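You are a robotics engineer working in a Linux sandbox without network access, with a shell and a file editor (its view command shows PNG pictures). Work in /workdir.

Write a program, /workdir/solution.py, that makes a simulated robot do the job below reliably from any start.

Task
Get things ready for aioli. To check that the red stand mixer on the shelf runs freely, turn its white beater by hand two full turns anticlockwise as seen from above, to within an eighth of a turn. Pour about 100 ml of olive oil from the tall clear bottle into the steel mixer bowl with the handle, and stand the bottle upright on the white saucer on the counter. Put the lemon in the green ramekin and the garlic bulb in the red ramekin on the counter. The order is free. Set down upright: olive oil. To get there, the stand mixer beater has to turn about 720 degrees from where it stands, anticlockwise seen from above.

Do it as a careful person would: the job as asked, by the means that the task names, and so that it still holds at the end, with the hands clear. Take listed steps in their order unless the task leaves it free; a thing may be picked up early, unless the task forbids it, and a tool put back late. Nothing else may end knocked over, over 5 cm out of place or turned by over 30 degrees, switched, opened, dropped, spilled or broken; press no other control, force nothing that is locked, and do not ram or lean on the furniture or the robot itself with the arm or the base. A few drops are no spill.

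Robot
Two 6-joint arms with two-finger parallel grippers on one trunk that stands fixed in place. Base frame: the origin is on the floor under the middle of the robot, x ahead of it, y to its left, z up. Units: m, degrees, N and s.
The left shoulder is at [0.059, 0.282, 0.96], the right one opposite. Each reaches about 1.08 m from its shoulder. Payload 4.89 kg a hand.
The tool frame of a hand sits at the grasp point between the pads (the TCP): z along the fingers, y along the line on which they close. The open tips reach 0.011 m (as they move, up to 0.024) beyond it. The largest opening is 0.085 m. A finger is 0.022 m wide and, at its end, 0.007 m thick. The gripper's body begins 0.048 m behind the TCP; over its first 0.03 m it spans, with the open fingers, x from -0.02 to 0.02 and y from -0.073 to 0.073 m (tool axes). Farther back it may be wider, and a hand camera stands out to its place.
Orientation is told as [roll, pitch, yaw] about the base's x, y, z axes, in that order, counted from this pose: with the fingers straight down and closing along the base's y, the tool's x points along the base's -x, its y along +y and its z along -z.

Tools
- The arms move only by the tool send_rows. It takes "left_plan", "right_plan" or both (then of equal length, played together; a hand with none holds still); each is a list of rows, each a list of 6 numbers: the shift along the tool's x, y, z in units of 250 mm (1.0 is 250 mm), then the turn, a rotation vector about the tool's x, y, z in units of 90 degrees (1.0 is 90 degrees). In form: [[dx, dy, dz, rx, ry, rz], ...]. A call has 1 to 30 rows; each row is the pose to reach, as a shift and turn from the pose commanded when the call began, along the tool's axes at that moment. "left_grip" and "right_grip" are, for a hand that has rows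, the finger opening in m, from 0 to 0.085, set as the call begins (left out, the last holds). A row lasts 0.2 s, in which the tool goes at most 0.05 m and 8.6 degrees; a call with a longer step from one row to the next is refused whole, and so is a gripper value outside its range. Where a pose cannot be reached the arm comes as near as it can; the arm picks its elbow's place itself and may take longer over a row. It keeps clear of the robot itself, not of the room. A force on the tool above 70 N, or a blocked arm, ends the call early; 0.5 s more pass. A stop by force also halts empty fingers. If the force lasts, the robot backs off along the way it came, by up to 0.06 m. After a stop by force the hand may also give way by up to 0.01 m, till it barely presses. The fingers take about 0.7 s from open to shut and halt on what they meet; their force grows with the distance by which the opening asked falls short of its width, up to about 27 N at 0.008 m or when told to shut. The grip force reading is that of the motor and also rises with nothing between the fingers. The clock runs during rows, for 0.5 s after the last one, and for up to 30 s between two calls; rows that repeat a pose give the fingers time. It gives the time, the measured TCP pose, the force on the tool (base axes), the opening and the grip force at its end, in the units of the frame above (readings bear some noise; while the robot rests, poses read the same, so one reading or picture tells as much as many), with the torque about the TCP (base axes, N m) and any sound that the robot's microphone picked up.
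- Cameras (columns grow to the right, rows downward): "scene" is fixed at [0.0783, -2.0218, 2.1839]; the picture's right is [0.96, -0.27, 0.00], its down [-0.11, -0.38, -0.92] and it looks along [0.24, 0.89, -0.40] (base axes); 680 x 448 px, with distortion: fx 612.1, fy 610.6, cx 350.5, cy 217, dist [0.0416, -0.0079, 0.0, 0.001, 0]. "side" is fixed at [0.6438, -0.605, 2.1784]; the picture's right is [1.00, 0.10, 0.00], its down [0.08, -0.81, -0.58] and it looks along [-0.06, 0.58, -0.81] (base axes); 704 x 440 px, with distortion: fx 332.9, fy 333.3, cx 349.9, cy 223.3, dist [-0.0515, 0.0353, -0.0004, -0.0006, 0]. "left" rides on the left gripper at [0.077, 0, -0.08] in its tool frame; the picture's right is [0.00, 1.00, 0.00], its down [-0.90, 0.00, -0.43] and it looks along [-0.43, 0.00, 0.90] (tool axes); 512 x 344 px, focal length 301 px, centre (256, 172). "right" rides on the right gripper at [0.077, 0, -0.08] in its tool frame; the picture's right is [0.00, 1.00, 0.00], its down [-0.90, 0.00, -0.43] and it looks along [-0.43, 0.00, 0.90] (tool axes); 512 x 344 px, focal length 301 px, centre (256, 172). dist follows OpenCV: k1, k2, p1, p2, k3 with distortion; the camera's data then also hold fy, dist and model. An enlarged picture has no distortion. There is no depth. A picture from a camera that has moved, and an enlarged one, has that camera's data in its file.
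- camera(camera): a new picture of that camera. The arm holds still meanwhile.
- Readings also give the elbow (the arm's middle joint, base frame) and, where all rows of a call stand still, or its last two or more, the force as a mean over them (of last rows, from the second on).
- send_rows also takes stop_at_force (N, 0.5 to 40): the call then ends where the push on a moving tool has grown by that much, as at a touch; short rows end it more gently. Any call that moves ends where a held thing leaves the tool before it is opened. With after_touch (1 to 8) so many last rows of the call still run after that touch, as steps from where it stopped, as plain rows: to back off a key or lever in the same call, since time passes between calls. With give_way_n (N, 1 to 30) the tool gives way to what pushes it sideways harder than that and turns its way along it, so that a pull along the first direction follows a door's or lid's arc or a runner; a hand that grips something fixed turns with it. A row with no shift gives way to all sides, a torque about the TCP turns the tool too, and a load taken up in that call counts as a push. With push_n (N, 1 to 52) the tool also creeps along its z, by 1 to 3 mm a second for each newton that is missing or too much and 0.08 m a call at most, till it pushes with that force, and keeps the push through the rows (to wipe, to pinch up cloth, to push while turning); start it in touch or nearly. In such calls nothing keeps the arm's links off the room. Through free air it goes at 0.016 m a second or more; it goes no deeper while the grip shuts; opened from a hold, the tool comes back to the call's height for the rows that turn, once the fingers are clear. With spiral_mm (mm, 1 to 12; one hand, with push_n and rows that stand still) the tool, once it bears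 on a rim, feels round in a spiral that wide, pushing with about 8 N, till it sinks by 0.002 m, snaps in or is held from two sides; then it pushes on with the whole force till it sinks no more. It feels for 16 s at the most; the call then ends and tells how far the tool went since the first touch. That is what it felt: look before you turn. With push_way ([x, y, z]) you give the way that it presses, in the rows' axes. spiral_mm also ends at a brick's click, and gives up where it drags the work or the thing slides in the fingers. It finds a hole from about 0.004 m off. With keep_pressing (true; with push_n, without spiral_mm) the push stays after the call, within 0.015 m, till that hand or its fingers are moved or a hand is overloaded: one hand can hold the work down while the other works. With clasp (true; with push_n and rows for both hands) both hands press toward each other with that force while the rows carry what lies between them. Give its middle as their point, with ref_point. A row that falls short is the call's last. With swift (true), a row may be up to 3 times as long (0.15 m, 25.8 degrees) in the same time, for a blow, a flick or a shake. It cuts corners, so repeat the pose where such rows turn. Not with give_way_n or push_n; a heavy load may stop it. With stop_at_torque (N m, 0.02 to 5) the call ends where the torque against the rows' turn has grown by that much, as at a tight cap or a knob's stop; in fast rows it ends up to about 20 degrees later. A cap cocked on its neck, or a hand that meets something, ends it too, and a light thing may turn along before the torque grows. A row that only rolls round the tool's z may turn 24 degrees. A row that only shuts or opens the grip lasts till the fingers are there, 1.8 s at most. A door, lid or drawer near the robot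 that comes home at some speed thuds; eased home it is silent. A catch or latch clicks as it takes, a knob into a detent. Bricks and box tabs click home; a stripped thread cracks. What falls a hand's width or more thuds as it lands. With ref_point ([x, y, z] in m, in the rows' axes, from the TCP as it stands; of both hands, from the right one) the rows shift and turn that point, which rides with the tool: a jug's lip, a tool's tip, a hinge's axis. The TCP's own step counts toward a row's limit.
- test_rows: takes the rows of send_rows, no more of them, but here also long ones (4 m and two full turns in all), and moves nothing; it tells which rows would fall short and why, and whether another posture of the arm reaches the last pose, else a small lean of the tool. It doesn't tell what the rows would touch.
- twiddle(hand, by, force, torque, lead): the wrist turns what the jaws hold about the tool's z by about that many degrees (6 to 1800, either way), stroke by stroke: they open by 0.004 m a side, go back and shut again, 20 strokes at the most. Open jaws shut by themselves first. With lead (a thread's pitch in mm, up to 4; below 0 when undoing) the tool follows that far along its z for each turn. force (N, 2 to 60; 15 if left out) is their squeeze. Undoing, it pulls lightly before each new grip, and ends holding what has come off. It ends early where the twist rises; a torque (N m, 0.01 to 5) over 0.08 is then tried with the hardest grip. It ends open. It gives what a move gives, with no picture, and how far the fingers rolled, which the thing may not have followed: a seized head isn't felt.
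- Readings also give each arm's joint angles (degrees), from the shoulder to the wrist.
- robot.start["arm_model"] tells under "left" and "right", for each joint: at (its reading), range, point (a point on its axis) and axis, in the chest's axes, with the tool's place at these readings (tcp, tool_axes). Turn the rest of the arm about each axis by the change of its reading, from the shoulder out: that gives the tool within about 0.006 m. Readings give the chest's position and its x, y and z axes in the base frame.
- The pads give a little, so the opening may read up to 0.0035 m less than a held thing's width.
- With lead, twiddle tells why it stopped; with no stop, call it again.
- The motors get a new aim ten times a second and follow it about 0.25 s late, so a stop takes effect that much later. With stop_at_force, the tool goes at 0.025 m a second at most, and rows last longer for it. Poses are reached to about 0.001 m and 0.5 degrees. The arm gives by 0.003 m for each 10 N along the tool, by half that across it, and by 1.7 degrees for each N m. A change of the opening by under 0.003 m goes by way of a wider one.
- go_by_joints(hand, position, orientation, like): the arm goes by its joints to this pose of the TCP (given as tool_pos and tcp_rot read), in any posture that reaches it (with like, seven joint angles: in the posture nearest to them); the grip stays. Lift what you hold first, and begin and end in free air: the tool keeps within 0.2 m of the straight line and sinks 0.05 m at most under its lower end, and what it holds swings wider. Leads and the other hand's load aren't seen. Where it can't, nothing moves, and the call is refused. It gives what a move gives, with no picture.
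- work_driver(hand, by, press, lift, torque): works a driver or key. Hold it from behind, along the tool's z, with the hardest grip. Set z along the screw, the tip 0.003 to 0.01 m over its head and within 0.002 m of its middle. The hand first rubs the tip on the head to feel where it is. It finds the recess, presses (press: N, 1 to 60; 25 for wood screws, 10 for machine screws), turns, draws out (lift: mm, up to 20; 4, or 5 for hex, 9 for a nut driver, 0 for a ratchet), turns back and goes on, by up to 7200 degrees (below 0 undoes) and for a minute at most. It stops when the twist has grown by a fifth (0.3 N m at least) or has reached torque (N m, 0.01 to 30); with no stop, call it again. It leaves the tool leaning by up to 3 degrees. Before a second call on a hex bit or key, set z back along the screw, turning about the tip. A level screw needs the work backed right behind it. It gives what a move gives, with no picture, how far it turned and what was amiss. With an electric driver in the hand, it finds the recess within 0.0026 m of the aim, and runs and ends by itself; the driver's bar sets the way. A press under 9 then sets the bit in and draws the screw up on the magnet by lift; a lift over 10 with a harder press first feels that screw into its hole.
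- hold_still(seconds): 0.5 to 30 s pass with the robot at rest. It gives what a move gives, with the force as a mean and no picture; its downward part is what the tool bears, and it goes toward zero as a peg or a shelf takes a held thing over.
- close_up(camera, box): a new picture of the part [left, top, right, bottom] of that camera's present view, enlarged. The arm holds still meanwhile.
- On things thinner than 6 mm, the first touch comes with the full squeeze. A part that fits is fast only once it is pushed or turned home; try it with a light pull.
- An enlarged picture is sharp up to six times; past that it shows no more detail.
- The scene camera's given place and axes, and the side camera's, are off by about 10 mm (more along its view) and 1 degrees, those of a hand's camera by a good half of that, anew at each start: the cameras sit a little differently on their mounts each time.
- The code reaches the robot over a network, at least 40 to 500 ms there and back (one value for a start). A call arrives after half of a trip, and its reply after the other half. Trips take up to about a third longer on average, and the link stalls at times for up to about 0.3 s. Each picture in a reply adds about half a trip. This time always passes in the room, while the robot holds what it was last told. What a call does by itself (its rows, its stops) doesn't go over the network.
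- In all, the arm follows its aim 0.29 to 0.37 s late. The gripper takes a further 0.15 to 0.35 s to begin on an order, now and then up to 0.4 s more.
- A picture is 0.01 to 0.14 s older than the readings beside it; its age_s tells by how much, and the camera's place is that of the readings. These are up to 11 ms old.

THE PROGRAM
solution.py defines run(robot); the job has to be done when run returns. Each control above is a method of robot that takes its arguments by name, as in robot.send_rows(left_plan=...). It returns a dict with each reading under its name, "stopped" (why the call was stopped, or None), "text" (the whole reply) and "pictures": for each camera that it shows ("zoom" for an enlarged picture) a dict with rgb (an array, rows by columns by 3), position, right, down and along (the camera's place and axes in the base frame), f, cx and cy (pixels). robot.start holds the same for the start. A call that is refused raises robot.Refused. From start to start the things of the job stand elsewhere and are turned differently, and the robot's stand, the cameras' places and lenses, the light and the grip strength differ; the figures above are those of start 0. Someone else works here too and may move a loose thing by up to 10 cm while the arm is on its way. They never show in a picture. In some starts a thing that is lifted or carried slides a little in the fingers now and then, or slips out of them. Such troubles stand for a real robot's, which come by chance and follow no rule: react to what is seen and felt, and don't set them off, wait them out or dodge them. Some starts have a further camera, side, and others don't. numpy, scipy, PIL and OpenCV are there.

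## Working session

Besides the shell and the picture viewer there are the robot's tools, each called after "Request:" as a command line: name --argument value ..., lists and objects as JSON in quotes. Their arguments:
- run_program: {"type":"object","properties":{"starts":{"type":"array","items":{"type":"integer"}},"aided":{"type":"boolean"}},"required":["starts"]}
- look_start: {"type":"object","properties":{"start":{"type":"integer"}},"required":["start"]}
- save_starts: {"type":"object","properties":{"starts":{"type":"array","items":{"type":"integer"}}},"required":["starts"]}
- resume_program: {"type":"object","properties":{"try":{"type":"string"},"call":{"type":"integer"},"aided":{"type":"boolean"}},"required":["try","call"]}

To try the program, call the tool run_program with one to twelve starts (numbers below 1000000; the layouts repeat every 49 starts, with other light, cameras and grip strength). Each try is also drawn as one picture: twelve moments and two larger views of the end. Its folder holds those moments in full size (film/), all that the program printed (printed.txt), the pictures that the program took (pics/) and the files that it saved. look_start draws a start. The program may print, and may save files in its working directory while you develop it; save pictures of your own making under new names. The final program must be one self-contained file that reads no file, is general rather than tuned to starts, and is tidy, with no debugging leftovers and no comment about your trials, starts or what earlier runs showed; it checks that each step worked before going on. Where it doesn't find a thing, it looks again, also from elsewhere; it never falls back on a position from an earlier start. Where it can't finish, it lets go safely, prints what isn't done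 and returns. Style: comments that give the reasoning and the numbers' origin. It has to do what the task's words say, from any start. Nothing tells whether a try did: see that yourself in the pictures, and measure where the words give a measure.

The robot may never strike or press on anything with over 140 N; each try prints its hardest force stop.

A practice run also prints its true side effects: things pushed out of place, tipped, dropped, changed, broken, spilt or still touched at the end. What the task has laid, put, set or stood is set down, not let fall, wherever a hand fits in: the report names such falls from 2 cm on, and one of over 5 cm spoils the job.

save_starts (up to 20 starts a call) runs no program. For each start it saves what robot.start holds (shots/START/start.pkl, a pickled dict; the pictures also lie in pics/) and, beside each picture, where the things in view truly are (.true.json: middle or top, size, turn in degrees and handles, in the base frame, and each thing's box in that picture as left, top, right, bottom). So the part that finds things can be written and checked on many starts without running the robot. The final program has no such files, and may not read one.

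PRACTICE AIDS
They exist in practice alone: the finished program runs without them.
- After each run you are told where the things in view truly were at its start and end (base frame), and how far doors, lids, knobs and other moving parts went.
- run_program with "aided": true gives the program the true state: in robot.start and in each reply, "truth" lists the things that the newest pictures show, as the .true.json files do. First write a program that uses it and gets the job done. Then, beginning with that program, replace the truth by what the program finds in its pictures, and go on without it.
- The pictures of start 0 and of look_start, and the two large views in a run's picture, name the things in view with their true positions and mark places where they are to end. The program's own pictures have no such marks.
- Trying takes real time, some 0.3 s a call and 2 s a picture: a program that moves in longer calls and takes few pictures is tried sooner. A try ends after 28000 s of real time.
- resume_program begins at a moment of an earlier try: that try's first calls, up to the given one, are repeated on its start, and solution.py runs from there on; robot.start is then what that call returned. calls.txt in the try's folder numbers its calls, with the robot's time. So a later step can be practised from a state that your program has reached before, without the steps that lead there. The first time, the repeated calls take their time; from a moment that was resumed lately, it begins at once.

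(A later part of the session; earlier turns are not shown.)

Request:
run_program --starts '[177,178,179,180,181,182,183,184,185,186]' --aided false

```text
start 177: the program crashed; ended at 386 s after 130 calls; force stops 0; side effects: oil bottle tipped; oil bottle is still touched; picture: runs/026_start177/film.png
truly, at the start (base frame, m): stand mixer beater middle [0.75, 0.27, 1.526], turned to 0.0 degrees (shut 0.0, open 180.0); olive oil bottle middle [0.439, 0.275, 1.022], turned 68.0 degrees; mixer bowl middle [0.539, 0.435, 0.945], turned 179.0 degrees; saucer middle [0.42, -0.106, 0.882], turned 106.0 degrees; lemon middle [0.387, -0.348, 0.898], turned -122.0 degrees; ramekin middle [0.651, -0.058, 0.896], turned -79.0 degrees; garlic bulb middle [0.359, 0.073, 0.896], turned -16.0 degrees; ramekin middle [0.867, 0.125, 0.896], turned -162.0 degrees; drinking water tap spout middle [0.66, 0.135, 1.039], turned to 0.0 degrees (shut 0.0, open 60.0); mixer plug middle [0.731, 0.476, 1.416], turned 90.0 degrees; paper towel roll middle [0.8, 0.387, 1.019], turned -90.0 degrees; dinner plate middle [0.84, -0.25, 1.409], turned -90.0 degrees; dinner plate middle [0.84, -0.251, 1.423], turned -90.0 degrees; dinner plate middle [0.84, -0.249, 1.438], turned -90.0 degrees; dinner plate middle [0.84, -0.25, 1.452], turned -90.0 degrees; dinner plate middle [0.84, -0.251, 1.466], turned -90.0 degrees
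truly, at the end (base frame, m): stand mixer beater middle [0.75, 0.27, 1.526], turned to 725.1 degrees (shut 0.0, open 180.0); olive oil bottle middle [0.468, 0.335, 1.12], turned 161.0 degrees; mixer bowl middle [0.539, 0.435, 0.945], turned 179.0 degrees; saucer middle [0.42, -0.106, 0.882], turned 106.0 degrees; lemon middle [0.658, -0.061, 0.914], turned -151.0 degrees; ramekin middle [0.651, -0.058, 0.896], turned -79.0 degrees; garlic bulb middle [0.876, 0.126, 0.904], turned -113.0 degrees; ramekin middle [0.867, 0.125, 0.896], turned -162.0 degrees; drinking water tap spout middle [0.66, 0.135, 1.039], turned to 0.0 degrees (shut 0.0, open 60.0); drinking water tap lever middle [0.704, 0.075, 0.939], turned to 0.0 degrees (shut 0.0, open 40.0); paper towel roll middle [0.8, 0.387, 1.019], turned -90.0 degrees; corner cupboard drawer middle [0.592, 0.271, 0.717], slid to 0.0 (shut 0.0, open 0.47); paper towel stand middle [0.8, 0.387, 1.025], turned -90.0 degrees
truly, parts that move: stand mixer beater turns from 0 (shut) to 180 (open) degrees: 0 at the start, 0 to 725.1 on the way, 725.1 at the end; drinking water tap spout turns from 0 (shut) to 60 (open) degrees: 0 at the start, 0 to 0 on the way, 0 at the end; drinking water tap lever turns from 0 (shut) to 40 (open) degrees: 0 at the start, 0 to 0 on the way, 0 at the end; stand mixer head turns from 0 (shut) to 50 (open) degrees: -0 at the start, -0 to -0 on the way, -0 at the end; stand mixer speed dial turns from 0 (shut) to 120 (open) degrees: 0 at the start, 0 to 0 on the way, 0 at the end; corner cupboard drawer slides from 0 (shut) to 470 (open) mm: 0 at the start, 0 to 0 on the way, 0 at the end
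Done: the beater has turned 725 degrees
Done: the lemon is in the green ramekin
Done: the garlic is in the red ramekin
Traceback (most recent call last):
  File "solution.py", line 1655, in run
    print("Done:", steps[task]())
                   ~~~~~~~~~~~^^
  File "solution.py", line 1606, in oil
    self.pour(hand)
    ~~~~~~~~~^^^^^^
  File "solution.py", line 1565, in pour
    self.weigh(hand, min(left, 5), running=True)
    ~~~~~~~~~~^^^^^^^^^^^^^^^^^^^^^^^^^^^^^^^^^^
  File "solution.py", line 1498, in weigh
    weight = -self.arms.note(self.robot.hold_still(seconds=seconds))[hand + "_mean force"][2]
                             ~~~~~~~~~~~~~~~~~~~~~^^^^^^^^^^^^^^^^^
Refused: the controller broke the call off; the robot may have moved

start 178: the program crashed; ended at 380 s after 130 calls; force stops 0; side effects: oil bottle tipped; oil bottle is still touched; picture: runs/026_start178/film.png
truly, at the start (base frame, m): stand mixer beater middle [0.8, 0.27, 1.526], turned to 0.0 degrees (shut 0.0, open 180.0); olive oil bottle middle [0.452, 0.192, 1.022], turned 121.0 degrees; mixer bowl middle [0.51, 0.445, 0.945], turned 63.0 degrees; saucer middle [0.564, -0.114, 0.882], turned 170.0 degrees; lemon middle [0.425, -0.398, 0.898], turned -17.0 degrees; ramekin middle [0.761, -0.11, 0.896], turned 159.0 degrees; garlic bulb middle [0.44, 0.079, 0.896], turned 116.0 degrees; ramekin middle [0.929, -0.115, 0.896], turned -87.0 degrees; drinking water tap spout middle [0.71, 0.135, 1.039], turned to 0.0 degrees (shut 0.0, open 60.0); mixer plug middle [0.781, 0.476, 1.416], turned 90.0 degrees; paper towel roll middle [0.85, 0.387, 1.019], turned -90.0 degrees; dinner plate middle [0.89, -0.25, 1.409], turned -90.0 degrees; dinner plate middle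 [0.89, -0.251, 1.423], turned -90.0 degrees; drinking water tap lever middle [0.754, 0.075, 0.939], turned to 0.0 degrees (shut 0.0, open 40.0); dinner plate middle [0.89, -0.249, 1.438], turned -90.0 degrees; dinner plate middle [0.89, -0.25, 1.452], turned -90.0 degrees
truly, at the end (base frame, m): stand mixer beater middle [0.8, 0.27, 1.526], turned to 719.7 degrees (shut 0.0, open 180.0); olive oil bottle middle [0.595, 0.337, 1.121], turned 144.0 degrees; mixer bowl middle [0.51, 0.445, 0.945], turned 63.0 degrees; saucer middle [0.564, -0.114, 0.882], turned 170.0 degrees; lemon middle [0.762, -0.106, 0.917], turned 83.0 degrees; ramekin middle [0.761, -0.11, 0.896], turned 159.0 degrees; garlic bulb middle [0.93, -0.111, 0.904], turned 0.0 degrees; ramekin middle [0.929, -0.115, 0.896], turned -87.0 degrees; drinking water tap spout middle [0.71, 0.135, 1.039], turned to 0.0 degrees (shut 0.0, open 60.0); paper towel roll middle [0.85, 0.387, 1.019], turned -90.0 degrees; drinking water tap lever middle [0.754, 0.075, 0.939], turned to 0.0 degrees (shut 0.0, open 40.0); paper towel stand middle [0.85, 0.387, 1.025], turned -90.0 degrees; corner cupboard drawer middle [0.642, 0.271, 0.717], slid to 0.0 (shut 0.0, open 0.47); mixer plug middle [0.781, 0.476, 1.416], turned 90.0 degrees
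truly, parts that move: stand mixer beater turns from 0 (shut) to 180 (open) degrees: 0 at the start, 0 to 719.7 on the way, 719.7 at the end; drinking water tap spout turns from 0 (shut) to 60 (open) degrees: 0 at the start, 0 to 0 on the way, 0 at the end; drinking water tap lever turns from 0 (shut) to 40 (open) degrees: 0 at the start, 0 to 0 on the way, 0 at the end; stand mixer head turns from 0 (shut) to 50 (open) degrees: -0 at the start, -0 to -0 on the way, -0 at the end; stand mixer speed dial turns from 0 (shut) to 120 (open) degrees: 0 at the start, 0 to 0 on the way, 0 at the end; mixer tap spout turns from 0 (shut) to 60 (open) degrees: 0 at the start, 0 to 0 on the way, 0 at the end; corner cupboard drawer slides from 0 (shut) to 470 (open) mm: 0 at the start, 0 to 0 on the way, 0 at the end
Done: the beater has turned 720 degrees
Done: the lemon is in the green ramekin
Done: the garlic is in the red ramekin
Traceback (most recent call last):
  File "solution.py", line 1655, in run
    print("Done:", steps[task]())
                   ~~~~~~~~~~~^^
  File "solution.py", line 1606, in oil
    self.pour(hand)
    ~~~~~~~~~^^^^^^
  File "solution.py", line 1565, in pour
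    self.weigh(hand, min(left, 5), running=True)
    ~~~~~~~~~~^^^^^^^^^^^^^^^^^^^^^^^^^^^^^^^^^^
  File "solution.py", line 1498, in weigh
    weight = -self.arms.note(self.robot.hold_still(seconds=seconds))[hand + "_mean force"][2]
                             ~~~~~~~~~~~~~~~~~~~~~^^^^^^^^^^^^^^^^^
Refused: the controller broke the call off; the robot may have moved

start 179: the program crashed; ended at 418 s after 130 calls; force stops 0; side effects: oil bottle tipped; oil bottle is still touched; picture: runs/026_start179/film.png
truly, at the start (base frame, m): stand mixer beater middle [0.8, 0.27, 1.526], turned to 0.0 degrees (shut 0.0, open 180.0); olive oil bottle middle [0.487, 0.179, 1.022], turned -151.0 degrees; mixer bowl middle [0.591, 0.42, 0.945], turned 90.0 degrees; saucer middle [0.468, -0.085, 0.882], turned -177.0 degrees; lemon middle [0.45, -0.332, 0.898], turned 137.0 degrees; ramekin middle [0.876, -0.141, 0.896], turned -108.0 degrees; garlic bulb middle [0.441, 0.271, 0.896], turned -101.0 degrees; ramekin middle [0.847, 0.047, 0.896], turned 50.0 degrees; drinking water tap spout middle [0.71, 0.135, 1.039], turned to 0.0 degrees (shut 0.0, open 60.0); mixer plug middle [0.781, 0.476, 1.416], turned 90.0 degrees; paper towel roll middle [0.85, 0.387, 1.019], turned -90.0 degrees; dinner plate middle [0.89, -0.25, 1.409], turned -90.0 degrees; dinner plate middle [0.89, -0.251, 1.423], turned -90.0 degrees; drinking water tap lever middle [0.754, 0.075, 0.939], turned to 0.0 degrees (shut 0.0, open 40.0); dinner plate middle [0.89, -0.249, 1.438], turned -90.0 degrees; dinner plate middle [0.89, -0.25, 1.452], turned -90.0 degrees
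truly, at the end (base frame, m): stand mixer beater middle [0.8, 0.27, 1.526], turned to 723.0 degrees (shut 0.0, open 180.0); olive oil bottle middle [0.464, 0.434, 1.122], turned -97.0 degrees; mixer bowl middle [0.591, 0.42, 0.945], turned 90.0 degrees; saucer middle [0.468, -0.085, 0.882], turned -177.0 degrees; lemon middle [0.881, -0.148, 0.914], turned -175.0 degrees; ramekin middle [0.876, -0.141, 0.896], turned -108.0 degrees; garlic bulb middle [0.84, 0.042, 0.907], turned -93.0 degrees; ramekin middle [0.847, 0.047, 0.896], turned 51.0 degrees; drinking water tap spout middle [0.71, 0.135, 1.039], turned to 0.0 degrees (shut 0.0, open 60.0); paper towel roll middle [0.85, 0.387, 1.019], turned -90.0 degrees
truly, parts that move: stand mixer beater turns from 0 (shut) to 180 (open) degrees: 0 at the start, 0 to 723 on the way, 723 at the end; drinking water tap spout turns from 0 (shut) to 60 (open) degrees: 0 at the start, 0 to 0 on the way, 0 at the end; drinking water tap lever turns from 0 (shut) to 40 (open) degrees: 0 at the start, 0 to 0 on the way, 0 at the end; stand mixer head turns from 0 (shut) to 50 (open) degrees: -0 at the start, -0 to -0 on the way, -0 at the end; stand mixer speed dial turns from 0 (shut) to 120 (open) degrees: 0 at the start, 0 to 0 on the way, 0 at the end; mixer tap spout turns from 0 (shut) to 60 (open) degrees: 0 at the start, 0 to 0 on the way, 0 at the end; tap lever turns from 0 (shut) to 40 (open) degrees: 0 at the start, 0 to 0 on the way, 0 at the end; corner cupboard drawer slides from 0 (shut) to 470 (open) mm: 0 at the start, 0 to 0 on the way, 0 at the end
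Done: the beater has turned 723 degrees
Done: the lemon is in the green ramekin
Done: the garlic is in the red ramekin
Traceback (most recent call last):
  File "solution.py", line 1655, in run
    print("Done:", steps[task]())
                   ~~~~~~~~~~~^^
  File "solution.py", line 1606, in oil
    self.pour(hand)
    ~~~~~~~~~^^^^^^
  File "solution.py", line 1565, in pour
    self.weigh(hand, min(left, 5), running=True)
    ~~~~~~~~~~^^^^^^^^^^^^^^^^^^^^^^^^^^^^^^^^^^
  File "solution.py", line 1498, in weigh
    weight = -self.arms.note(self.robot.hold_still(seconds=seconds))[hand + "_mean force"][2]
                             ~~~~~~~~~~~~~~~~~~~~~^^^^^^^^^^^^^^^^^
Refused: the controller broke the call off; the robot may have moved

start 180: the program crashed; ended at 464 s after 138 calls; force stops 0; side effects: oil bottle tipped; oil bottle is still touched; picture: runs/026_start180/film.png
truly, at the start (base frame, m): stand mixer beater middle [0.8, 0.27, 1.526], turned to 0.0 degrees (shut 0.0, open 180.0); olive oil bottle middle [0.447, 0.195, 1.022], turned 120.0 degrees; mixer bowl middle [0.546, 0.388, 0.945], turned 4.0 degrees; saucer middle [0.489, -0.084, 0.882], turned 65.0 degrees; lemon middle [0.479, -0.319, 0.898], turned -95.0 degrees; ramekin middle [0.703, -0.047, 0.896], turned -133.0 degrees; garlic bulb middle [0.519, 0.097, 0.896], turned -69.0 degrees; ramekin middle [1.002, -0.087, 0.896], turned 28.0 degrees; drinking water tap spout middle [0.71, 0.135, 1.039], turned to 0.0 degrees (shut 0.0, open 60.0); mixer plug middle [0.781, 0.476, 1.416], turned 90.0 degrees; paper towel roll middle [0.85, 0.387, 1.019], turned -90.0 degrees; dinner plate middle [0.89, -0.25, 1.409], turned -90.0 degrees; dinner plate middle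 [0.89, -0.251, 1.423], turned -90.0 degrees; drinking water tap lever middle [0.754, 0.075, 0.939], turned to 0.0 degrees (shut 0.0, open 40.0); dinner plate middle [0.89, -0.249, 1.438], turned -90.0 degrees; dinner plate middle [0.89, -0.25, 1.452], turned -90.0 degrees
truly, at the end (base frame, m): stand mixer beater middle [0.8, 0.27, 1.526], turned to 722.3 degrees (shut 0.0, open 180.0); olive oil bottle middle [0.52, 0.259, 1.121], turned 115.0 degrees; mixer bowl middle [0.546, 0.388, 0.945], turned 4.0 degrees; saucer middle [0.489, -0.084, 0.882], turned 65.0 degrees; lemon middle [0.701, -0.053, 0.914], turned 92.0 degrees; ramekin middle [0.703, -0.048, 0.896], turned -133.0 degrees; garlic bulb middle [1.007, -0.082, 0.908], turned 143.0 degrees; ramekin middle [1.002, -0.087, 0.896], turned 29.0 degrees; drinking water tap spout middle [0.71, 0.135, 1.039], turned to 0.0 degrees (shut 0.0, open 60.0); drinking water tap lever middle [0.754, 0.075, 0.939], turned to 0.0 degrees (shut 0.0, open 40.0); paper towel roll middle [0.85, 0.387, 1.019], turned -90.0 degrees; corner cupboard drawer middle [0.642, 0.271, 0.717], slid to 0.0 (shut 0.0, open 0.47); paper towel stand middle [0.85, 0.387, 1.025], turned -90.0 degrees
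truly, parts that move: stand mixer beater turns from 0 (shut) to 180 (open) degrees: 0 at the start, 0 to 722.3 on the way, 722.3 at the end; drinking water tap spout turns from 0 (shut) to 60 (open) degrees: 0 at the start, 0 to 0 on the way, 0 at the end; drinking water tap lever turns from 0 (shut) to 40 (open) degrees: 0 at the start, 0 to 0 on the way, 0 at the end; stand mixer head turns from 0 (shut) to 50 (open) degrees: -0 at the start, -0 to -0 on the way, -0 at the end; stand mixer speed dial turns from 0 (shut) to 120 (open) degrees: 0 at the start, 0 to 0 on the way, 0 at the end; corner cupboard drawer slides from 0 (shut) to 470 (open) mm: 0 at the start, 0 to 0 on the way, 0 at the end; mixer tap spout turns from 0 (shut) to 60 (open) degrees: 0 at the start, 0 to 0 on the way, 0 at the end; tap lever turns from 0 (shut) to 40 (open) degrees: 0 at the start, 0 to 0 on the way, 0 at the end
Done: the beater has turned 722 degrees
Done: the lemon is in the green ramekin
Done: the garlic is in the red ramekin
Traceback (most recent call last):
  File "solution.py", line 1655, in run
    print("Done:", steps[task]())
                   ~~~~~~~~~~~^^
  File "solution.py", line 1606, in oil
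    self.pour(hand)
    ~~~~~~~~~^^^^^^
  File "solution.py", line 1565, in pour
    self.weigh(hand, min(left, 5), running=True)
    ~~~~~~~~~~^^^^^^^^^^^^^^^^^^^^^^^^^^^^^^^^^^
  File "solution.py", line 1498, in weigh
    weight = -self.arms.note(self.robot.hold_still(seconds=seconds))[hand + "_mean force"][2]
                             ~~~~~~~~~~~~~~~~~~~~~^^^^^^^^^^^^^^^^^
Refused: the controller broke the call off; the robot may have moved

start 181: the program crashed; ended at 404 s after 126 calls; force stops 0; side effects: oil bottle tipped; oil bottle is still touched; picture: runs/026_start181/film.png
truly, at the start (base frame, m): stand mixer beater middle [0.85, 0.32, 1.526], turned to 0.0 degrees (shut 0.0, open 180.0); olive oil bottle middle [0.498, 0.268, 1.022], turned -9.0 degrees; mixer bowl middle [0.633, 0.474, 0.945], turned 168.0 degrees; saucer middle [0.498, -0.01, 0.882], turned 91.0 degrees; lemon middle [0.535, -0.251, 0.898], turned -23.0 degrees; ramekin middle [0.726, -0.015, 0.896], turned 161.0 degrees; garlic bulb middle [0.469, 0.171, 0.896], turned 146.0 degrees; ramekin middle [1.031, -0.105, 0.896], turned 79.0 degrees; drinking water tap spout middle [0.76, 0.185, 1.039], turned to 0.0 degrees (shut 0.0, open 60.0); drinking water tap lever middle [0.804, 0.125, 0.939], turned to 0.0 degrees (shut 0.0, open 40.0); mixer plug middle [0.831, 0.526, 1.416], turned 90.0 degrees
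truly, at the end (base frame, m): stand mixer beater middle [0.85, 0.32, 1.526], turned to 724.7 degrees (shut 0.0, open 180.0); olive oil bottle middle [0.643, 0.304, 1.109], turned -21.0 degrees; mixer bowl middle [0.633, 0.474, 0.945], turned 168.0 degrees; saucer middle [0.498, -0.01, 0.882], turned 91.0 degrees; lemon middle [0.727, -0.013, 0.912], turned 68.0 degrees; ramekin middle [0.726, -0.015, 0.896], turned 161.0 degrees; garlic bulb middle [1.037, -0.105, 0.904], turned 87.0 degrees; ramekin middle [1.031, -0.105, 0.896], turned 79.0 degrees; drinking water tap spout middle [0.76, 0.185, 1.039], turned to 0.0 degrees (shut 0.0, open 60.0); drinking water tap lever middle [0.804, 0.125, 0.939], turned to 0.0 degrees (shut 0.0, open 40.0); paper towel roll middle [0.9, 0.437, 1.019], turned -90.0 degrees; paper towel stand middle [0.9, 0.437, 1.025], turned -90.0 degrees; corner cupboard drawer middle [0.692, 0.321, 0.717], slid to 0.0 (shut 0.0, open 0.47)
truly, parts that move: stand mixer beater turns from 0 (shut) to 180 (open) degrees: 0 at the start, 0 to 724.7 on the way, 724.7 at the end; drinking water tap spout turns from 0 (shut) to 60 (open) degrees: 0 at the start, 0 to 0 on the way, 0 at the end; drinking water tap lever turns from 0 (shut) to 40 (open) degrees: 0 at the start, 0 to 0 on the way, 0 at the end; mixer tap spout turns from 0 (shut) to 60 (open) degrees: 0 at the start, 0 to 0 on the way, 0 at the end; stand mixer head turns from 0 (shut) to 50 (open) degrees: -0 at the start, -0 to -0 on the way, -0 at the end; stand mixer speed dial turns from 0 (shut) to 120 (open) degrees: 0 at the start, 0 to 0 on the way, 0 at the end; corner cupboard drawer slides from 0 (shut) to 470 (open) mm: 0 at the start, 0 to 0 on the way, 0 at the end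; tap lever turns from 0 (shut) to 40 (open) degrees: 0 at the start, 0 to 0 on the way, 0 at the end
Done: the beater has turned 723 degrees
Done: the lemon is in the green ramekin
Done: the garlic is in the red ramekin
Traceback (most recent call last):
  File "solution.py", line 1655, in run
    print("Done:", steps[task]())
                   ~~~~~~~~~~~^^
  File "solution.py", line 1606, in oil
    self.pour(hand)
    ~~~~~~~~~^^^^^^
  File "solution.py", line 1565, in pour
    self.weigh(hand, min(left, 5), running=True)
    ~~~~~~~~~~^^^^^^^^^^^^^^^^^^^^^^^^^^^^^^^^^^
  File "solution.py", line 1498, in weigh
    weight = -self.arms.note(self.robot.hold_still(seconds=seconds))[hand + "_mean force"][2]
                             ~~~~~~~~~~~~~~~~~~~~~^^^^^^^^^^^^^^^^^
Refused: the controller broke the call off; the robot may have moved

start 182: the program crashed; ended at 443 s after 129 calls; force stops 0; side effects: oil bottle tipped; oil bottle is still touched; picture: runs/026_start182/film.png
truly, at the start (base frame, m): stand mixer beater middle [0.67, -1.0, 1.526], turned to 0.0 degrees (shut 0.0, open 180.0); olive oil bottle middle [0.62, -0.66, 1.022], turned -180.0 degrees; mixer bowl middle [0.798, -0.783, 0.945], turned 107.0 degrees; saucer middle [0.316, -0.651, 0.882], turned -88.0 degrees; lemon middle [0.037, -0.623, 0.898], turned 150.0 degrees; ramekin middle [0.496, -1.056, 0.896], turned -144.0 degrees; garlic bulb middle [0.533, -0.669, 0.896], turned -72.0 degrees; ramekin middle [0.209, -1.193, 0.896], turned -59.0 degrees
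truly, at the end (base frame, m): stand mixer beater middle [0.67, -1.0, 1.526], turned to 721.7 degrees (shut 0.0, open 180.0); olive oil bottle middle [0.832, -0.667, 1.122], turned -164.0 degrees; mixer bowl middle [0.798, -0.783, 0.945], turned 107.0 degrees; saucer middle [0.316, -0.651, 0.882], turned -88.0 degrees; lemon middle [0.499, -1.052, 0.914], turned -143.0 degrees; ramekin middle [0.496, -1.056, 0.896], turned -144.0 degrees; garlic bulb middle [0.207, -1.184, 0.904], turned -171.0 degrees; ramekin middle [0.209, -1.193, 0.896], turned -59.0 degrees; drinking water tap spout middle [0.535, -0.91, 1.039], turned to 0.0 degrees (shut 0.0, open 60.0); paper towel roll middle [0.787, -1.05, 1.019], turned -180.0 degrees
truly, parts that move: stand mixer beater turns from 0 (shut) to 180 (open) degrees: 0 at the start, 0 to 721.7 on the way, 721.7 at the end; drinking water tap spout turns from 0 (shut) to 60 (open) degrees: 0 at the start, 0 to 0 on the way, 0 at the end; drinking water tap lever turns from 0 (shut) to 40 (open) degrees: 0 at the start, 0 to 0 on the way, 0 at the end; stand mixer head turns from 0 (shut) to 50 (open) degrees: -0 at the start, -0 to -0 on the way, -0 at the end; stand mixer speed dial turns from 0 (shut) to 120 (open) degrees: 0 at the start, 0 to 0 on the way, 0 at the end; corner cupboard drawer slides from 0 (shut) to 470 (open) mm: 0 at the start, 0 to 0 on the way, 0 at the end; mixer tap spout turns from 0 (shut) to 60 (open) degrees: 0 at the start, 0 to 0 on the way, 0 at the end; tap lever turns from 0 (shut) to 40 (open) degrees: 0 at the start, 0 to 0 on the way, 0 at the end
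Done: the beater has turned 722 degrees
Done: the lemon is in the green ramekin
Done: the garlic is in the red ramekin
Traceback (most recent call last):
  File "solution.py", line 1655, in run
    print("Done:", steps[task]())
                   ~~~~~~~~~~~^^
  File "solution.py", line 1606, in oil
    self.pour(hand)
    ~~~~~~~~~^^^^^^
  File "solution.py", line 1565, in pour
    self.weigh(hand, min(left, 5), running=True)
    ~~~~~~~~~~^^^^^^^^^^^^^^^^^^^^^^^^^^^^^^^^^^
  File "solution.py", line 1498, in weigh
    weight = -self.arms.note(self.robot.hold_still(seconds=seconds))[hand + "_mean force"][2]
                             ~~~~~~~~~~~~~~~~~~~~~^^^^^^^^^^^^^^^^^
Refused: the controller broke the call off; the robot may have moved

start 183: the program crashed; ended at 393 s after 126 calls; force stops 0; side effects: oil bottle tipped; oil bottle is still touched; picture: runs/026_start183/film.png
truly, at the start (base frame, m): stand mixer beater middle [0.75, 0.27, 1.526], turned to 0.0 degrees (shut 0.0, open 180.0); olive oil bottle middle [0.424, 0.176, 1.022], turned -102.0 degrees; mixer bowl middle [0.49, 0.392, 0.945], turned -13.0 degrees; saucer middle [0.492, -0.099, 0.882], turned 71.0 degrees; lemon middle [0.439, -0.456, 0.898], turned -52.0 degrees; ramekin middle [0.723, -0.115, 0.896], turned 71.0 degrees; garlic bulb middle [0.459, 0.083, 0.896], turned 65.0 degrees; ramekin middle [0.868, -0.097, 0.896], turned -76.0 degrees; drinking water tap spout middle [0.66, 0.135, 1.039], turned to 0.0 degrees (shut 0.0, open 60.0); mixer plug middle [0.731, 0.476, 1.416], turned 90.0 degrees; paper towel roll middle [0.8, 0.387, 1.019], turned -90.0 degrees; dinner plate middle [0.84, -0.25, 1.409], turned -90.0 degrees; dinner plate middle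 [0.84, -0.251, 1.423], turned -90.0 degrees; dinner plate middle [0.84, -0.249, 1.438], turned -90.0 degrees; dinner plate middle [0.84, -0.25, 1.452], turned -90.0 degrees; dinner plate middle [0.84, -0.251, 1.466], turned -90.0 degrees
truly, at the end (base frame, m): stand mixer beater middle [0.75, 0.27, 1.526], turned to 723.7 degrees (shut 0.0, open 180.0); olive oil bottle middle [0.345, 0.421, 1.121], turned -58.0 degrees; mixer bowl middle [0.49, 0.392, 0.945], turned -13.0 degrees; saucer middle [0.492, -0.099, 0.882], turned 71.0 degrees; lemon middle [0.722, -0.11, 0.917], turned 79.0 degrees; ramekin middle [0.723, -0.115, 0.896], turned 71.0 degrees; garlic bulb middle [0.865, -0.1, 0.904], turned -49.0 degrees; ramekin middle [0.868, -0.097, 0.896], turned -75.0 degrees; drinking water tap spout middle [0.66, 0.135, 1.039], turned to 0.0 degrees (shut 0.0, open 60.0)
truly, parts that move: stand mixer beater turns from 0 (shut) to 180 (open) degrees: 0 at the start, 0 to 723.7 on the way, 723.7 at the end; drinking water tap spout turns from 0 (shut) to 60 (open) degrees: 0 at the start, 0 to 0 on the way, 0 at the end; mixer tap spout turns from 0 (shut) to 60 (open) degrees: 0 at the start, 0 to 0 on the way, 0 at the end; drinking water tap lever turns from 0 (shut) to 40 (open) degrees: 0 at the start, 0 to 0 on the way, 0 at the end; stand mixer head turns from 0 (shut) to 50 (open) degrees: -0 at the start, -0 to -0 on the way, -0 at the end; stand mixer speed dial turns from 0 (shut) to 120 (open) degrees: 0 at the start, 0 to 0 on the way, 0 at the end; corner cupboard drawer slides from 0 (shut) to 470 (open) mm: 0 at the start, 0 to 0 on the way, 0 at the end
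Done: the beater has turned 723 degrees
Done: the lemon is in the green ramekin
Done: the garlic is in the red ramekin
Traceback (most recent call last):
  File "solution.py", line 1655, in run
    print("Done:", steps[task]())
                   ~~~~~~~~~~~^^
  File "solution.py", line 1606, in oil
    self.pour(hand)
    ~~~~~~~~~^^^^^^
  File "solution.py", line 1565, in pour
    self.weigh(hand, min(left, 5), running=True)
    ~~~~~~~~~~^^^^^^^^^^^^^^^^^^^^^^^^^^^^^^^^^^
  File "solution.py", line 1498, in weigh
    weight = -self.arms.note(self.robot.hold_still(seconds=seconds))[hand + "_mean force"][2]
                             ~~~~~~~~~~~~~~~~~~~~~^^^^^^^^^^^^^^^^^
Refused: the controller broke the call off; the robot may have moved

start 184: the program crashed; ended at 455 s after 132 calls; force stops 0; side effects: oil bottle tipped; oil bottle is still touched; picture: runs/026_start184/film.png
truly, at the start (base frame, m): stand mixer beater middle [0.8, 0.27, 1.526], turned to 0.0 degrees (shut 0.0, open 180.0); olive oil bottle middle [0.457, 0.191, 1.022], turned 11.0 degrees; mixer bowl middle [0.618, 0.423, 0.945], turned -79.0 degrees; saucer middle [0.492, -0.057, 0.882], turned -101.0 degrees; lemon middle [0.421, -0.361, 0.898], turned -82.0 degrees; ramekin middle [0.672, -0.034, 0.896], turned 18.0 degrees; garlic bulb middle [0.46, 0.09, 0.896], turned -90.0 degrees; ramekin middle [0.992, -0.158, 0.896], turned 75.0 degrees; drinking water tap spout middle [0.71, 0.135, 1.039], turned to 0.0 degrees (shut 0.0, open 60.0); mixer plug middle [0.781, 0.476, 1.416], turned 90.0 degrees; paper towel roll middle [0.85, 0.387, 1.019], turned -90.0 degrees; dinner plate middle [0.89, -0.25, 1.409], turned -90.0 degrees; dinner plate middle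 [0.89, -0.251, 1.423], turned -90.0 degrees; drinking water tap lever middle [0.754, 0.075, 0.939], turned to 0.0 degrees (shut 0.0, open 40.0); dinner plate middle [0.89, -0.249, 1.438], turned -90.0 degrees; dinner plate middle [0.89, -0.25, 1.452], turned -90.0 degrees
truly, at the end (base frame, m): stand mixer beater middle [0.8, 0.27, 1.526], turned to 727.2 degrees (shut 0.0, open 180.0); olive oil bottle middle [0.533, 0.344, 1.123], turned 138.0 degrees; mixer bowl middle [0.618, 0.423, 0.945], turned -79.0 degrees; saucer middle [0.492, -0.057, 0.882], turned -101.0 degrees; lemon middle [0.671, -0.037, 0.914], turned 93.0 degrees; ramekin middle [0.672, -0.034, 0.896], turned 18.0 degrees; garlic bulb middle [0.995, -0.153, 0.904], turned 161.0 degrees; ramekin middle [0.992, -0.158, 0.896], turned 75.0 degrees; drinking water tap spout middle [0.71, 0.135, 1.039], turned to 0.0 degrees (shut 0.0, open 60.0); paper towel roll middle [0.85, 0.387, 1.019], turned -90.0 degrees; drinking water tap lever middle [0.754, 0.075, 0.939], turned to 0.0 degrees (shut 0.0, open 40.0); corner cupboard drawer middle [0.642, 0.271, 0.717], slid to 0.0 (shut 0.0, open 0.47); paper towel stand middle [0.85, 0.387, 1.025], turned -90.0 degrees
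truly, parts that move: stand mixer beater turns from 0 (shut) to 180 (open) degrees: 0 at the start, 0 to 727.2 on the way, 727.2 at the end; drinking water tap spout turns from 0 (shut) to 60 (open) degrees: 0 at the start, 0 to 0 on the way, 0 at the end; drinking water tap lever turns from 0 (shut) to 40 (open) degrees: 0 at the start, 0 to 0 on the way, 0 at the end; stand mixer head turns from 0 (shut) to 50 (open) degrees: -0 at the start, -0 to -0 on the way, -0 at the end; stand mixer speed dial turns from 0 (shut) to 120 (open) degrees: 0 at the start, 0 to 0 on the way, 0 at the end; corner cupboard drawer slides from 0 (shut) to 470 (open) mm: 0 at the start, 0 to 0 on the way, 0 at the end; mixer tap spout turns from 0 (shut) to 60 (open) degrees: 0 at the start, 0 to 0 on the way, 0 at the end; tap lever turns from 0 (shut) to 40 (open) degrees: 0 at the start, 0 to 0 on the way, 0 at the end
Done: the beater has turned 726 degrees
Done: the lemon is in the green ramekin
Done: the garlic is in the red ramekin
Traceback (most recent call last):
  File "solution.py", line 1655, in run
    print("Done:", steps[task]())
                   ~~~~~~~~~~~^^
  File "solution.py", line 1606, in oil
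    self.pour(hand)
    ~~~~~~~~~^^^^^^
  File "solution.py", line 1565, in pour
    self.weigh(hand, min(left, 5), running=True)
    ~~~~~~~~~~^^^^^^^^^^^^^^^^^^^^^^^^^^^^^^^^^^
  File "solution.py", line 1498, in weigh
    weight = -self.arms.note(self.robot.hold_still(seconds=seconds))[hand + "_mean force"][2]
                             ~~~~~~~~~~~~~~~~~~~~~^^^^^^^^^^^^^^^^^
Refused: the controller broke the call off; the robot may have moved

start 185: the program ran to its end; ended at 652 s after 180 calls; force stops 0; side effects: none; picture: runs/026_start185/film.png
truly, at the start (base frame, m): stand mixer beater middle [0.75, 0.32, 1.526], turned to 0.0 degrees (shut 0.0, open 180.0); olive oil bottle middle [0.393, 0.239, 1.022], turned -103.0 degrees; mixer bowl middle [0.433, 0.454, 0.945], turned 13.0 degrees; saucer middle [0.506, -0.051, 0.882], turned 91.0 degrees; lemon middle [0.4, -0.437, 0.898], turned -52.0 degrees; ramekin middle [0.765, 0.066, 0.896], turned -42.0 degrees; garlic bulb middle [0.39, 0.137, 0.896], turned 171.0 degrees; ramekin middle [0.81, -0.095, 0.896], turned -123.0 degrees; drinking water tap spout middle [0.66, 0.185, 1.039], turned to 0.0 degrees (shut 0.0, open 60.0); dinner plate middle [0.84, -0.2, 1.409], turned -90.0 degrees; drinking water tap lever middle [0.704, 0.125, 0.939], turned to 0.0 degrees (shut 0.0, open 40.0); mixer plug middle [0.731, 0.526, 1.416], turned 90.0 degrees; dinner plate middle [0.84, -0.201, 1.423], turned -90.0 degrees; paper towel roll middle [0.8, 0.437, 1.019], turned -90.0 degrees; dinner plate middle [0.84, -0.199, 1.438], turned -90.0 degrees; dinner plate middle [0.84, -0.2, 1.452], turned -90.0 degrees
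truly, at the end (base frame, m): stand mixer beater middle [0.75, 0.32, 1.526], turned to 725.1 degrees (shut 0.0, open 180.0); olive oil bottle middle [0.507, -0.05, 1.036], turned -130.0 degrees; mixer bowl middle [0.433, 0.454, 0.945], turned 13.0 degrees; saucer middle [0.506, -0.051, 0.882], turned 91.0 degrees; lemon middle [0.758, 0.069, 0.915], turned -62.0 degrees; ramekin middle [0.765, 0.067, 0.896], turned -42.0 degrees; garlic bulb middle [0.807, -0.099, 0.904], turned 146.0 degrees; ramekin middle [0.81, -0.095, 0.896], turned -123.0 degrees; drinking water tap spout middle [0.66, 0.185, 1.039], turned to 0.0 degrees (shut 0.0, open 60.0)
truly, parts that move: stand mixer beater turns from 0 (shut) to 180 (open) degrees: 0 at the start, 0 to 725.1 on the way, 725.1 at the end; drinking water tap spout turns from 0 (shut) to 60 (open) degrees: 0 at the start, 0 to 0 on the way, 0 at the end; drinking water tap lever turns from 0 (shut) to 40 (open) degrees: 0 at the start, 0 to 0 on the way, 0 at the end; stand mixer head turns from 0 (shut) to 50 (open) degrees: -0 at the start, -0 to -0 on the way, -0 at the end; stand mixer speed dial turns from 0 (shut) to 120 (open) degrees: 0 at the start, 0 to 0 on the way, 0 at the end; corner cupboard drawer slides from 0 (shut) to 470 (open) mm: 0 at the start, 0 to 0 on the way, 0 at the end; mixer tap spout turns from 0 (shut) to 60 (open) degrees: 0 at the start, 0 to 0 on the way, 0 at the end
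Done: the beater has turned 724 degrees
Done: the lemon is in the green ramekin
Done: the garlic is in the red ramekin
Trouble while trying to pour the oil and stand the bottle on the saucer: the bottle rests on something
Done: 105 ml of oil are in the bowl, and the bottle stands on the saucer

start 186: the program crashed; ended at 397 s after 127 calls; force stops 0; side effects: oil bottle tipped; oil bottle is still touched; picture: runs/026_start186/film.png
truly, at the start (base frame, m): stand mixer beater middle [0.8, 0.32, 1.526], turned to 0.0 degrees (shut 0.0, open 180.0); olive oil bottle middle [0.512, 0.142, 1.022], turned 7.0 degrees; mixer bowl middle [0.621, 0.47, 0.945], turned -73.0 degrees; saucer middle [0.51, -0.03, 0.882], turned -90.0 degrees; lemon middle [0.423, -0.177, 0.898], turned -9.0 degrees; ramekin middle [0.682, 0.02, 0.896], turned 112.0 degrees; garlic bulb middle [0.407, 0.134, 0.896], turned 87.0 degrees; ramekin middle [0.94, 0.08, 0.896], turned 179.0 degrees; drinking water tap spout middle [0.71, 0.185, 1.039], turned to 0.0 degrees (shut 0.0, open 60.0); drinking water tap lever middle [0.754, 0.125, 0.939], turned to 0.0 degrees (shut 0.0, open 40.0); mixer plug middle [0.781, 0.526, 1.416], turned 90.0 degrees; dinner plate middle [0.89, -0.2, 1.409], turned -90.0 degrees; paper towel roll middle [0.85, 0.437, 1.019], turned -90.0 degrees; dinner plate middle [0.89, -0.201, 1.423], turned -90.0 degrees; dinner plate middle [0.89, -0.199, 1.438], turned -90.0 degrees; dinner plate middle [0.89, -0.2, 1.452], turned -90.0 degrees
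truly, at the end (base frame, m): stand mixer beater middle [0.8, 0.32, 1.526], turned to 721.3 degrees (shut 0.0, open 180.0); olive oil bottle middle [0.551, 0.385, 1.123], turned 140.0 degrees; mixer bowl middle [0.621, 0.47, 0.945], turned -73.0 degrees; saucer middle [0.51, -0.03, 0.882], turned -90.0 degrees; lemon middle [0.684, 0.022, 0.913], turned 90.0 degrees; ramekin middle [0.682, 0.02, 0.896], turned 112.0 degrees; garlic bulb middle [0.946, 0.083, 0.91], turned 65.0 degrees; ramekin middle [0.94, 0.08, 0.896], turned 179.0 degrees; drinking water tap spout middle [0.71, 0.185, 1.039], turned to 0.0 degrees (shut 0.0, open 60.0); paper towel roll middle [0.85, 0.437, 1.019], turned -90.0 degrees; drinking water tap lever middle [0.754, 0.125, 0.939], turned to 0.0 degrees (shut 0.0, open 40.0); corner cupboard drawer middle [0.642, 0.321, 0.717], slid to 0.0 (shut 0.0, open 0.47); paper towel stand middle [0.85, 0.437, 1.025], turned -90.0 degrees
truly, parts that move: stand mixer beater turns from 0 (shut) to 180 (open) degrees: 0 at the start, 0 to 721.3 on the way, 721.3 at the end; drinking water tap spout turns from 0 (shut) to 60 (open) degrees: 0 at the start, 0 to 0 on the way, 0 at the end; drinking water tap lever turns from 0 (shut) to 40 (open) degrees: 0 at the start, 0 to 0 on the way, 0 at the end; mixer tap spout turns from 0 (shut) to 60 (open) degrees: 0 at the start, 0 to 0 on the way, 0 at the end; stand mixer head turns from 0 (shut) to 50 (open) degrees: -0 at the start, -0 to -0 on the way, -0 at the end; stand mixer speed dial turns from 0 (shut) to 120 (open) degrees: 0 at the start, 0 to 0 on the way, 0 at the end; corner cupboard drawer slides from 0 (shut) to 470 (open) mm: 0 at the start, 0 to 0 on the way, 0 at the end
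Done: the beater has turned 722 degrees
Done: the lemon is in the green ramekin
Done: the garlic is in the red ramekin
Traceback (most recent call last):
  File "solution.py", line 1655, in run
    print("Done:", steps[task]())
                   ~~~~~~~~~~~^^
  File "solution.py", line 1606, in oil
    self.pour(hand)
    ~~~~~~~~~^^^^^^
  File "solution.py", line 1565, in pour
    self.weigh(hand, min(left, 5), running=True)
    ~~~~~~~~~~^^^^^^^^^^^^^^^^^^^^^^^^^^^^^^^^^^
  File "solution.py", line 1498, in weigh
    weight = -self.arms.note(self.robot.hold_still(seconds=seconds))[hand + "_mean force"][2]
                             ~~~~~~~~~~~~~~~~~~~~~^^^^^^^^^^^^^^^^^
Refused: the controller broke the call off; the robot may have moved
```

```bash
cd /workdir; md5sum solution.py runs/026_start177/solution.py runs/023_start169/solution.py; for s in 177 178 179 180 181 182 183 184 186; do echo "== $s"; tail -9 runs/026_start$s/calls.txt | tr '\n' ';'; echo; done; echo "== 185"; tail -62 runs/026_start185/calls.txt | tr '\n' ';'; echo; for s in 168 169; do echo "== earlier $s"; tail -38 runs/023_start$s/calls.txt | tr '\n' ';'; echo; done; ls runs/026_start177; df -h /workdir /tmp | cat; free -g; uptime
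```

```text
11cc94e5cfda49992110078425d684f0  solution.py
11cc94e5cfda49992110078425d684f0  runs/026_start177/solution.py
11cc94e5cfda49992110078425d684f0  runs/023_start169/solution.py
== 177
121 352.3 s send_rows;122 358.9 s send_rows;123 359.0 s camera;124 366.0 s send_rows;125 367.9 s send_rows;126 367.9 s camera;127 372.4 s send_rows;128 376.5 s send_rows;129 386.0 s send_rows;
== 178
121 320.4 s send_rows;122 351.0 s hold_still;123 352.9 s send_rows;124 358.0 s send_rows;125 361.8 s send_rows;126 362.0 s camera;127 365.7 s send_rows;128 369.9 s send_rows;129 379.7 s send_rows;
== 179
121 374.9 s send_rows;122 381.7 s send_rows;123 386.8 s send_rows;124 387.1 s camera;125 392.3 s send_rows;126 396.6 s send_rows;127 402.4 s hold_still;128 408.1 s hold_still;129 417.5 s send_rows;
== 180
129 400.7 s send_rows;130 431.5 s hold_still;131 433.6 s send_rows;132 439.1 s send_rows;133 444.0 s send_rows;134 444.4 s camera;135 449.5 s send_rows;136 453.8 s send_rows;137 464.1 s send_rows;
== 181
117 366.1 s hold_still;118 368.2 s send_rows;119 373.7 s send_rows;120 378.6 s send_rows;121 378.8 s camera;122 384.1 s send_rows;123 388.3 s send_rows;124 394.0 s hold_still;125 403.9 s send_rows;
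== 182
120 408.2 s send_rows;121 408.6 s camera;122 415.0 s send_rows;123 417.0 s send_rows;124 422.2 s send_rows;125 422.8 s camera;126 428.7 s send_rows;127 433.2 s send_rows;128 443.2 s send_rows;
== 183
117 355.7 s hold_still;118 357.7 s send_rows;119 364.6 s send_rows;120 369.2 s send_rows;121 369.4 s camera;122 374.1 s send_rows;123 378.3 s send_rows;124 384.0 s hold_still;125 393.3 s send_rows;
== 184
123 414.5 s hold_still;124 416.8 s send_rows;125 424.5 s send_rows;126 428.4 s send_rows;127 433.9 s send_rows;128 434.3 s camera;129 440.1 s send_rows;130 444.6 s send_rows;131 454.9 s send_rows;
== 186
118 362.3 s send_rows;119 366.1 s send_rows;120 373.0 s send_rows;121 374.0 s send_rows;122 374.1 s camera;123 381.3 s send_rows;124 382.3 s send_rows;125 386.5 s send_rows;126 396.6 s send_rows;
== 185
119 374.7 s send_rows;120 375.0 s camera;121 377.1 s send_rows;122 380.4 s send_rows;123 383.1 s send_rows;124 386.1 s send_rows;125 416.8 s hold_still;126 418.1 s send_rows;127 420.8 s send_rows;128 425.4 s send_rows;129 430.8 s send_rows;130 435.9 s send_rows;131 436.2 s camera;132 440.1 s send_rows;133 440.3 s camera;134 443.1 s send_rows;135 443.4 s camera;136 447.2 s send_rows;137 451.3 s send_rows;138 451.6 s camera;139 457.4 s send_rows;140 457.7 s camera;141 459.8 s send_rows;142 463.1 s send_rows;143 465.6 s send_rows;144 467.8 s send_rows;145 498.5 s hold_still;146 500.7 s send_rows;147 506.0 s send_rows;148 509.8 s send_rows;149 510.1 s camera;150 513.9 s send_rows;151 518.3 s send_rows;152 524.0 s hold_still;153 529.8 s hold_still;154 535.6 s hold_still;155 537.1 s hold_still;156 541.5 s send_rows;157 572.2 s hold_still;158 574.0 s send_rows;159 578.0 s send_rows;160 578.2 s camera;161 582.4 s send_rows;162 586.9 s send_rows;163 590.2 s hold_still;164 594.5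 s send_rows;165 610.3 s hold_still;166 610.6 s camera;167 617.1 s send_rows;168 620.5 s send_rows;169 620.8 s camera;170 624.4 s send_rows;171 628.3 s send_rows;172 631.0 s send_rows;173 634.0 s send_rows;174 638.7 s send_rows;175 641.4 s send_rows;176 641.7 s camera;177 645.1 s send_rows;178 647.8 s send_rows;179 648.1 s camera;180 651.6 s send_rows;
== earlier 168
114 348.3 s send_rows;115 350.3 s send_rows;116 381.0 s hold_still;117 383.1 s send_rows;118 388.8 s send_rows;119 394.2 s send_rows;120 394.4 s camera;121 400.1 s send_rows;122 404.4 s send_rows;123 410.1 s hold_still;124 415.8 s hold_still;125 421.5 s hold_still;126 424.0 s hold_still;127 428.3 s send_rows;128 459.0 s hold_still;129 460.9 s send_rows;130 465.7 s send_rows;131 465.9 s camera;132 471.1 s send_rows;133 475.4 s send_rows;134 477.3 s hold_still;135 481.7 s send_rows;136 497.5 s hold_still;137 497.7 s camera;138 502.6 s send_rows;139 505.3 s send_rows;140 505.5 s camera;141 508.3 s send_rows;142 512.4 s send_rows;143 514.8 s send_rows;144 517.7 s send_rows;145 522.5 s send_rows;146 525.0 s send_rows;147 525.2 s camera;148 528.1 s send_rows;149 531.2 s send_rows;150 531.4 s camera;151 535.3 s send_rows;
== earlier 169
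122 372.7 s hold_still;123 374.7 s send_rows;124 381.8 s send_rows;125 383.3 s send_rows;126 387.5 s send_rows;127 387.6 s camera;128 391.8 s send_rows;129 395.9 s send_rows;130 401.5 s hold_still;131 407.1 s hold_still;132 412.6 s hold_still;133 415.9 s hold_still;134 420.0 s send_rows;135 450.5 s hold_still;136 452.1 s send_rows;137 456.1 s send_rows;138 456.2 s camera;139 460.1 s send_rows;140 464.4 s send_rows;141 468.0 s hold_still;142 472.1 s send_rows;143 487.7 s hold_still;144 487.7 s camera;145 494.9 s send_rows;146 496.0 s send_rows;147 500.4 s send_rows;148 500.5 s camera;149 505.0 s send_rows;150 508.8 s send_rows;151 511.1 s send_rows;152 513.8 s send_rows;153 517.9 s send_rows;154 520.6 s send_rows;155 520.7 s camera;156 524.0 s send_rows;157 526.5 s send_rows;158 526.6 s camera;159 529.7 s send_rows;
calls.txt
film
film.png
pics
printed.txt
solution.py
Filesystem      Size  Used Avail Use% Mounted on
/dev/vda        252G  4.7G   77G   6% /
/dev/vda        252G  4.7G   77G   6% /
               total        used        free      shared  buff/cache   available
Mem:               3           0           3           0           0           3
Swap:              0           0           0
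 12:22:46 up 17:21,  0 users,  load average: 0.01, 0.02, 0.05
```

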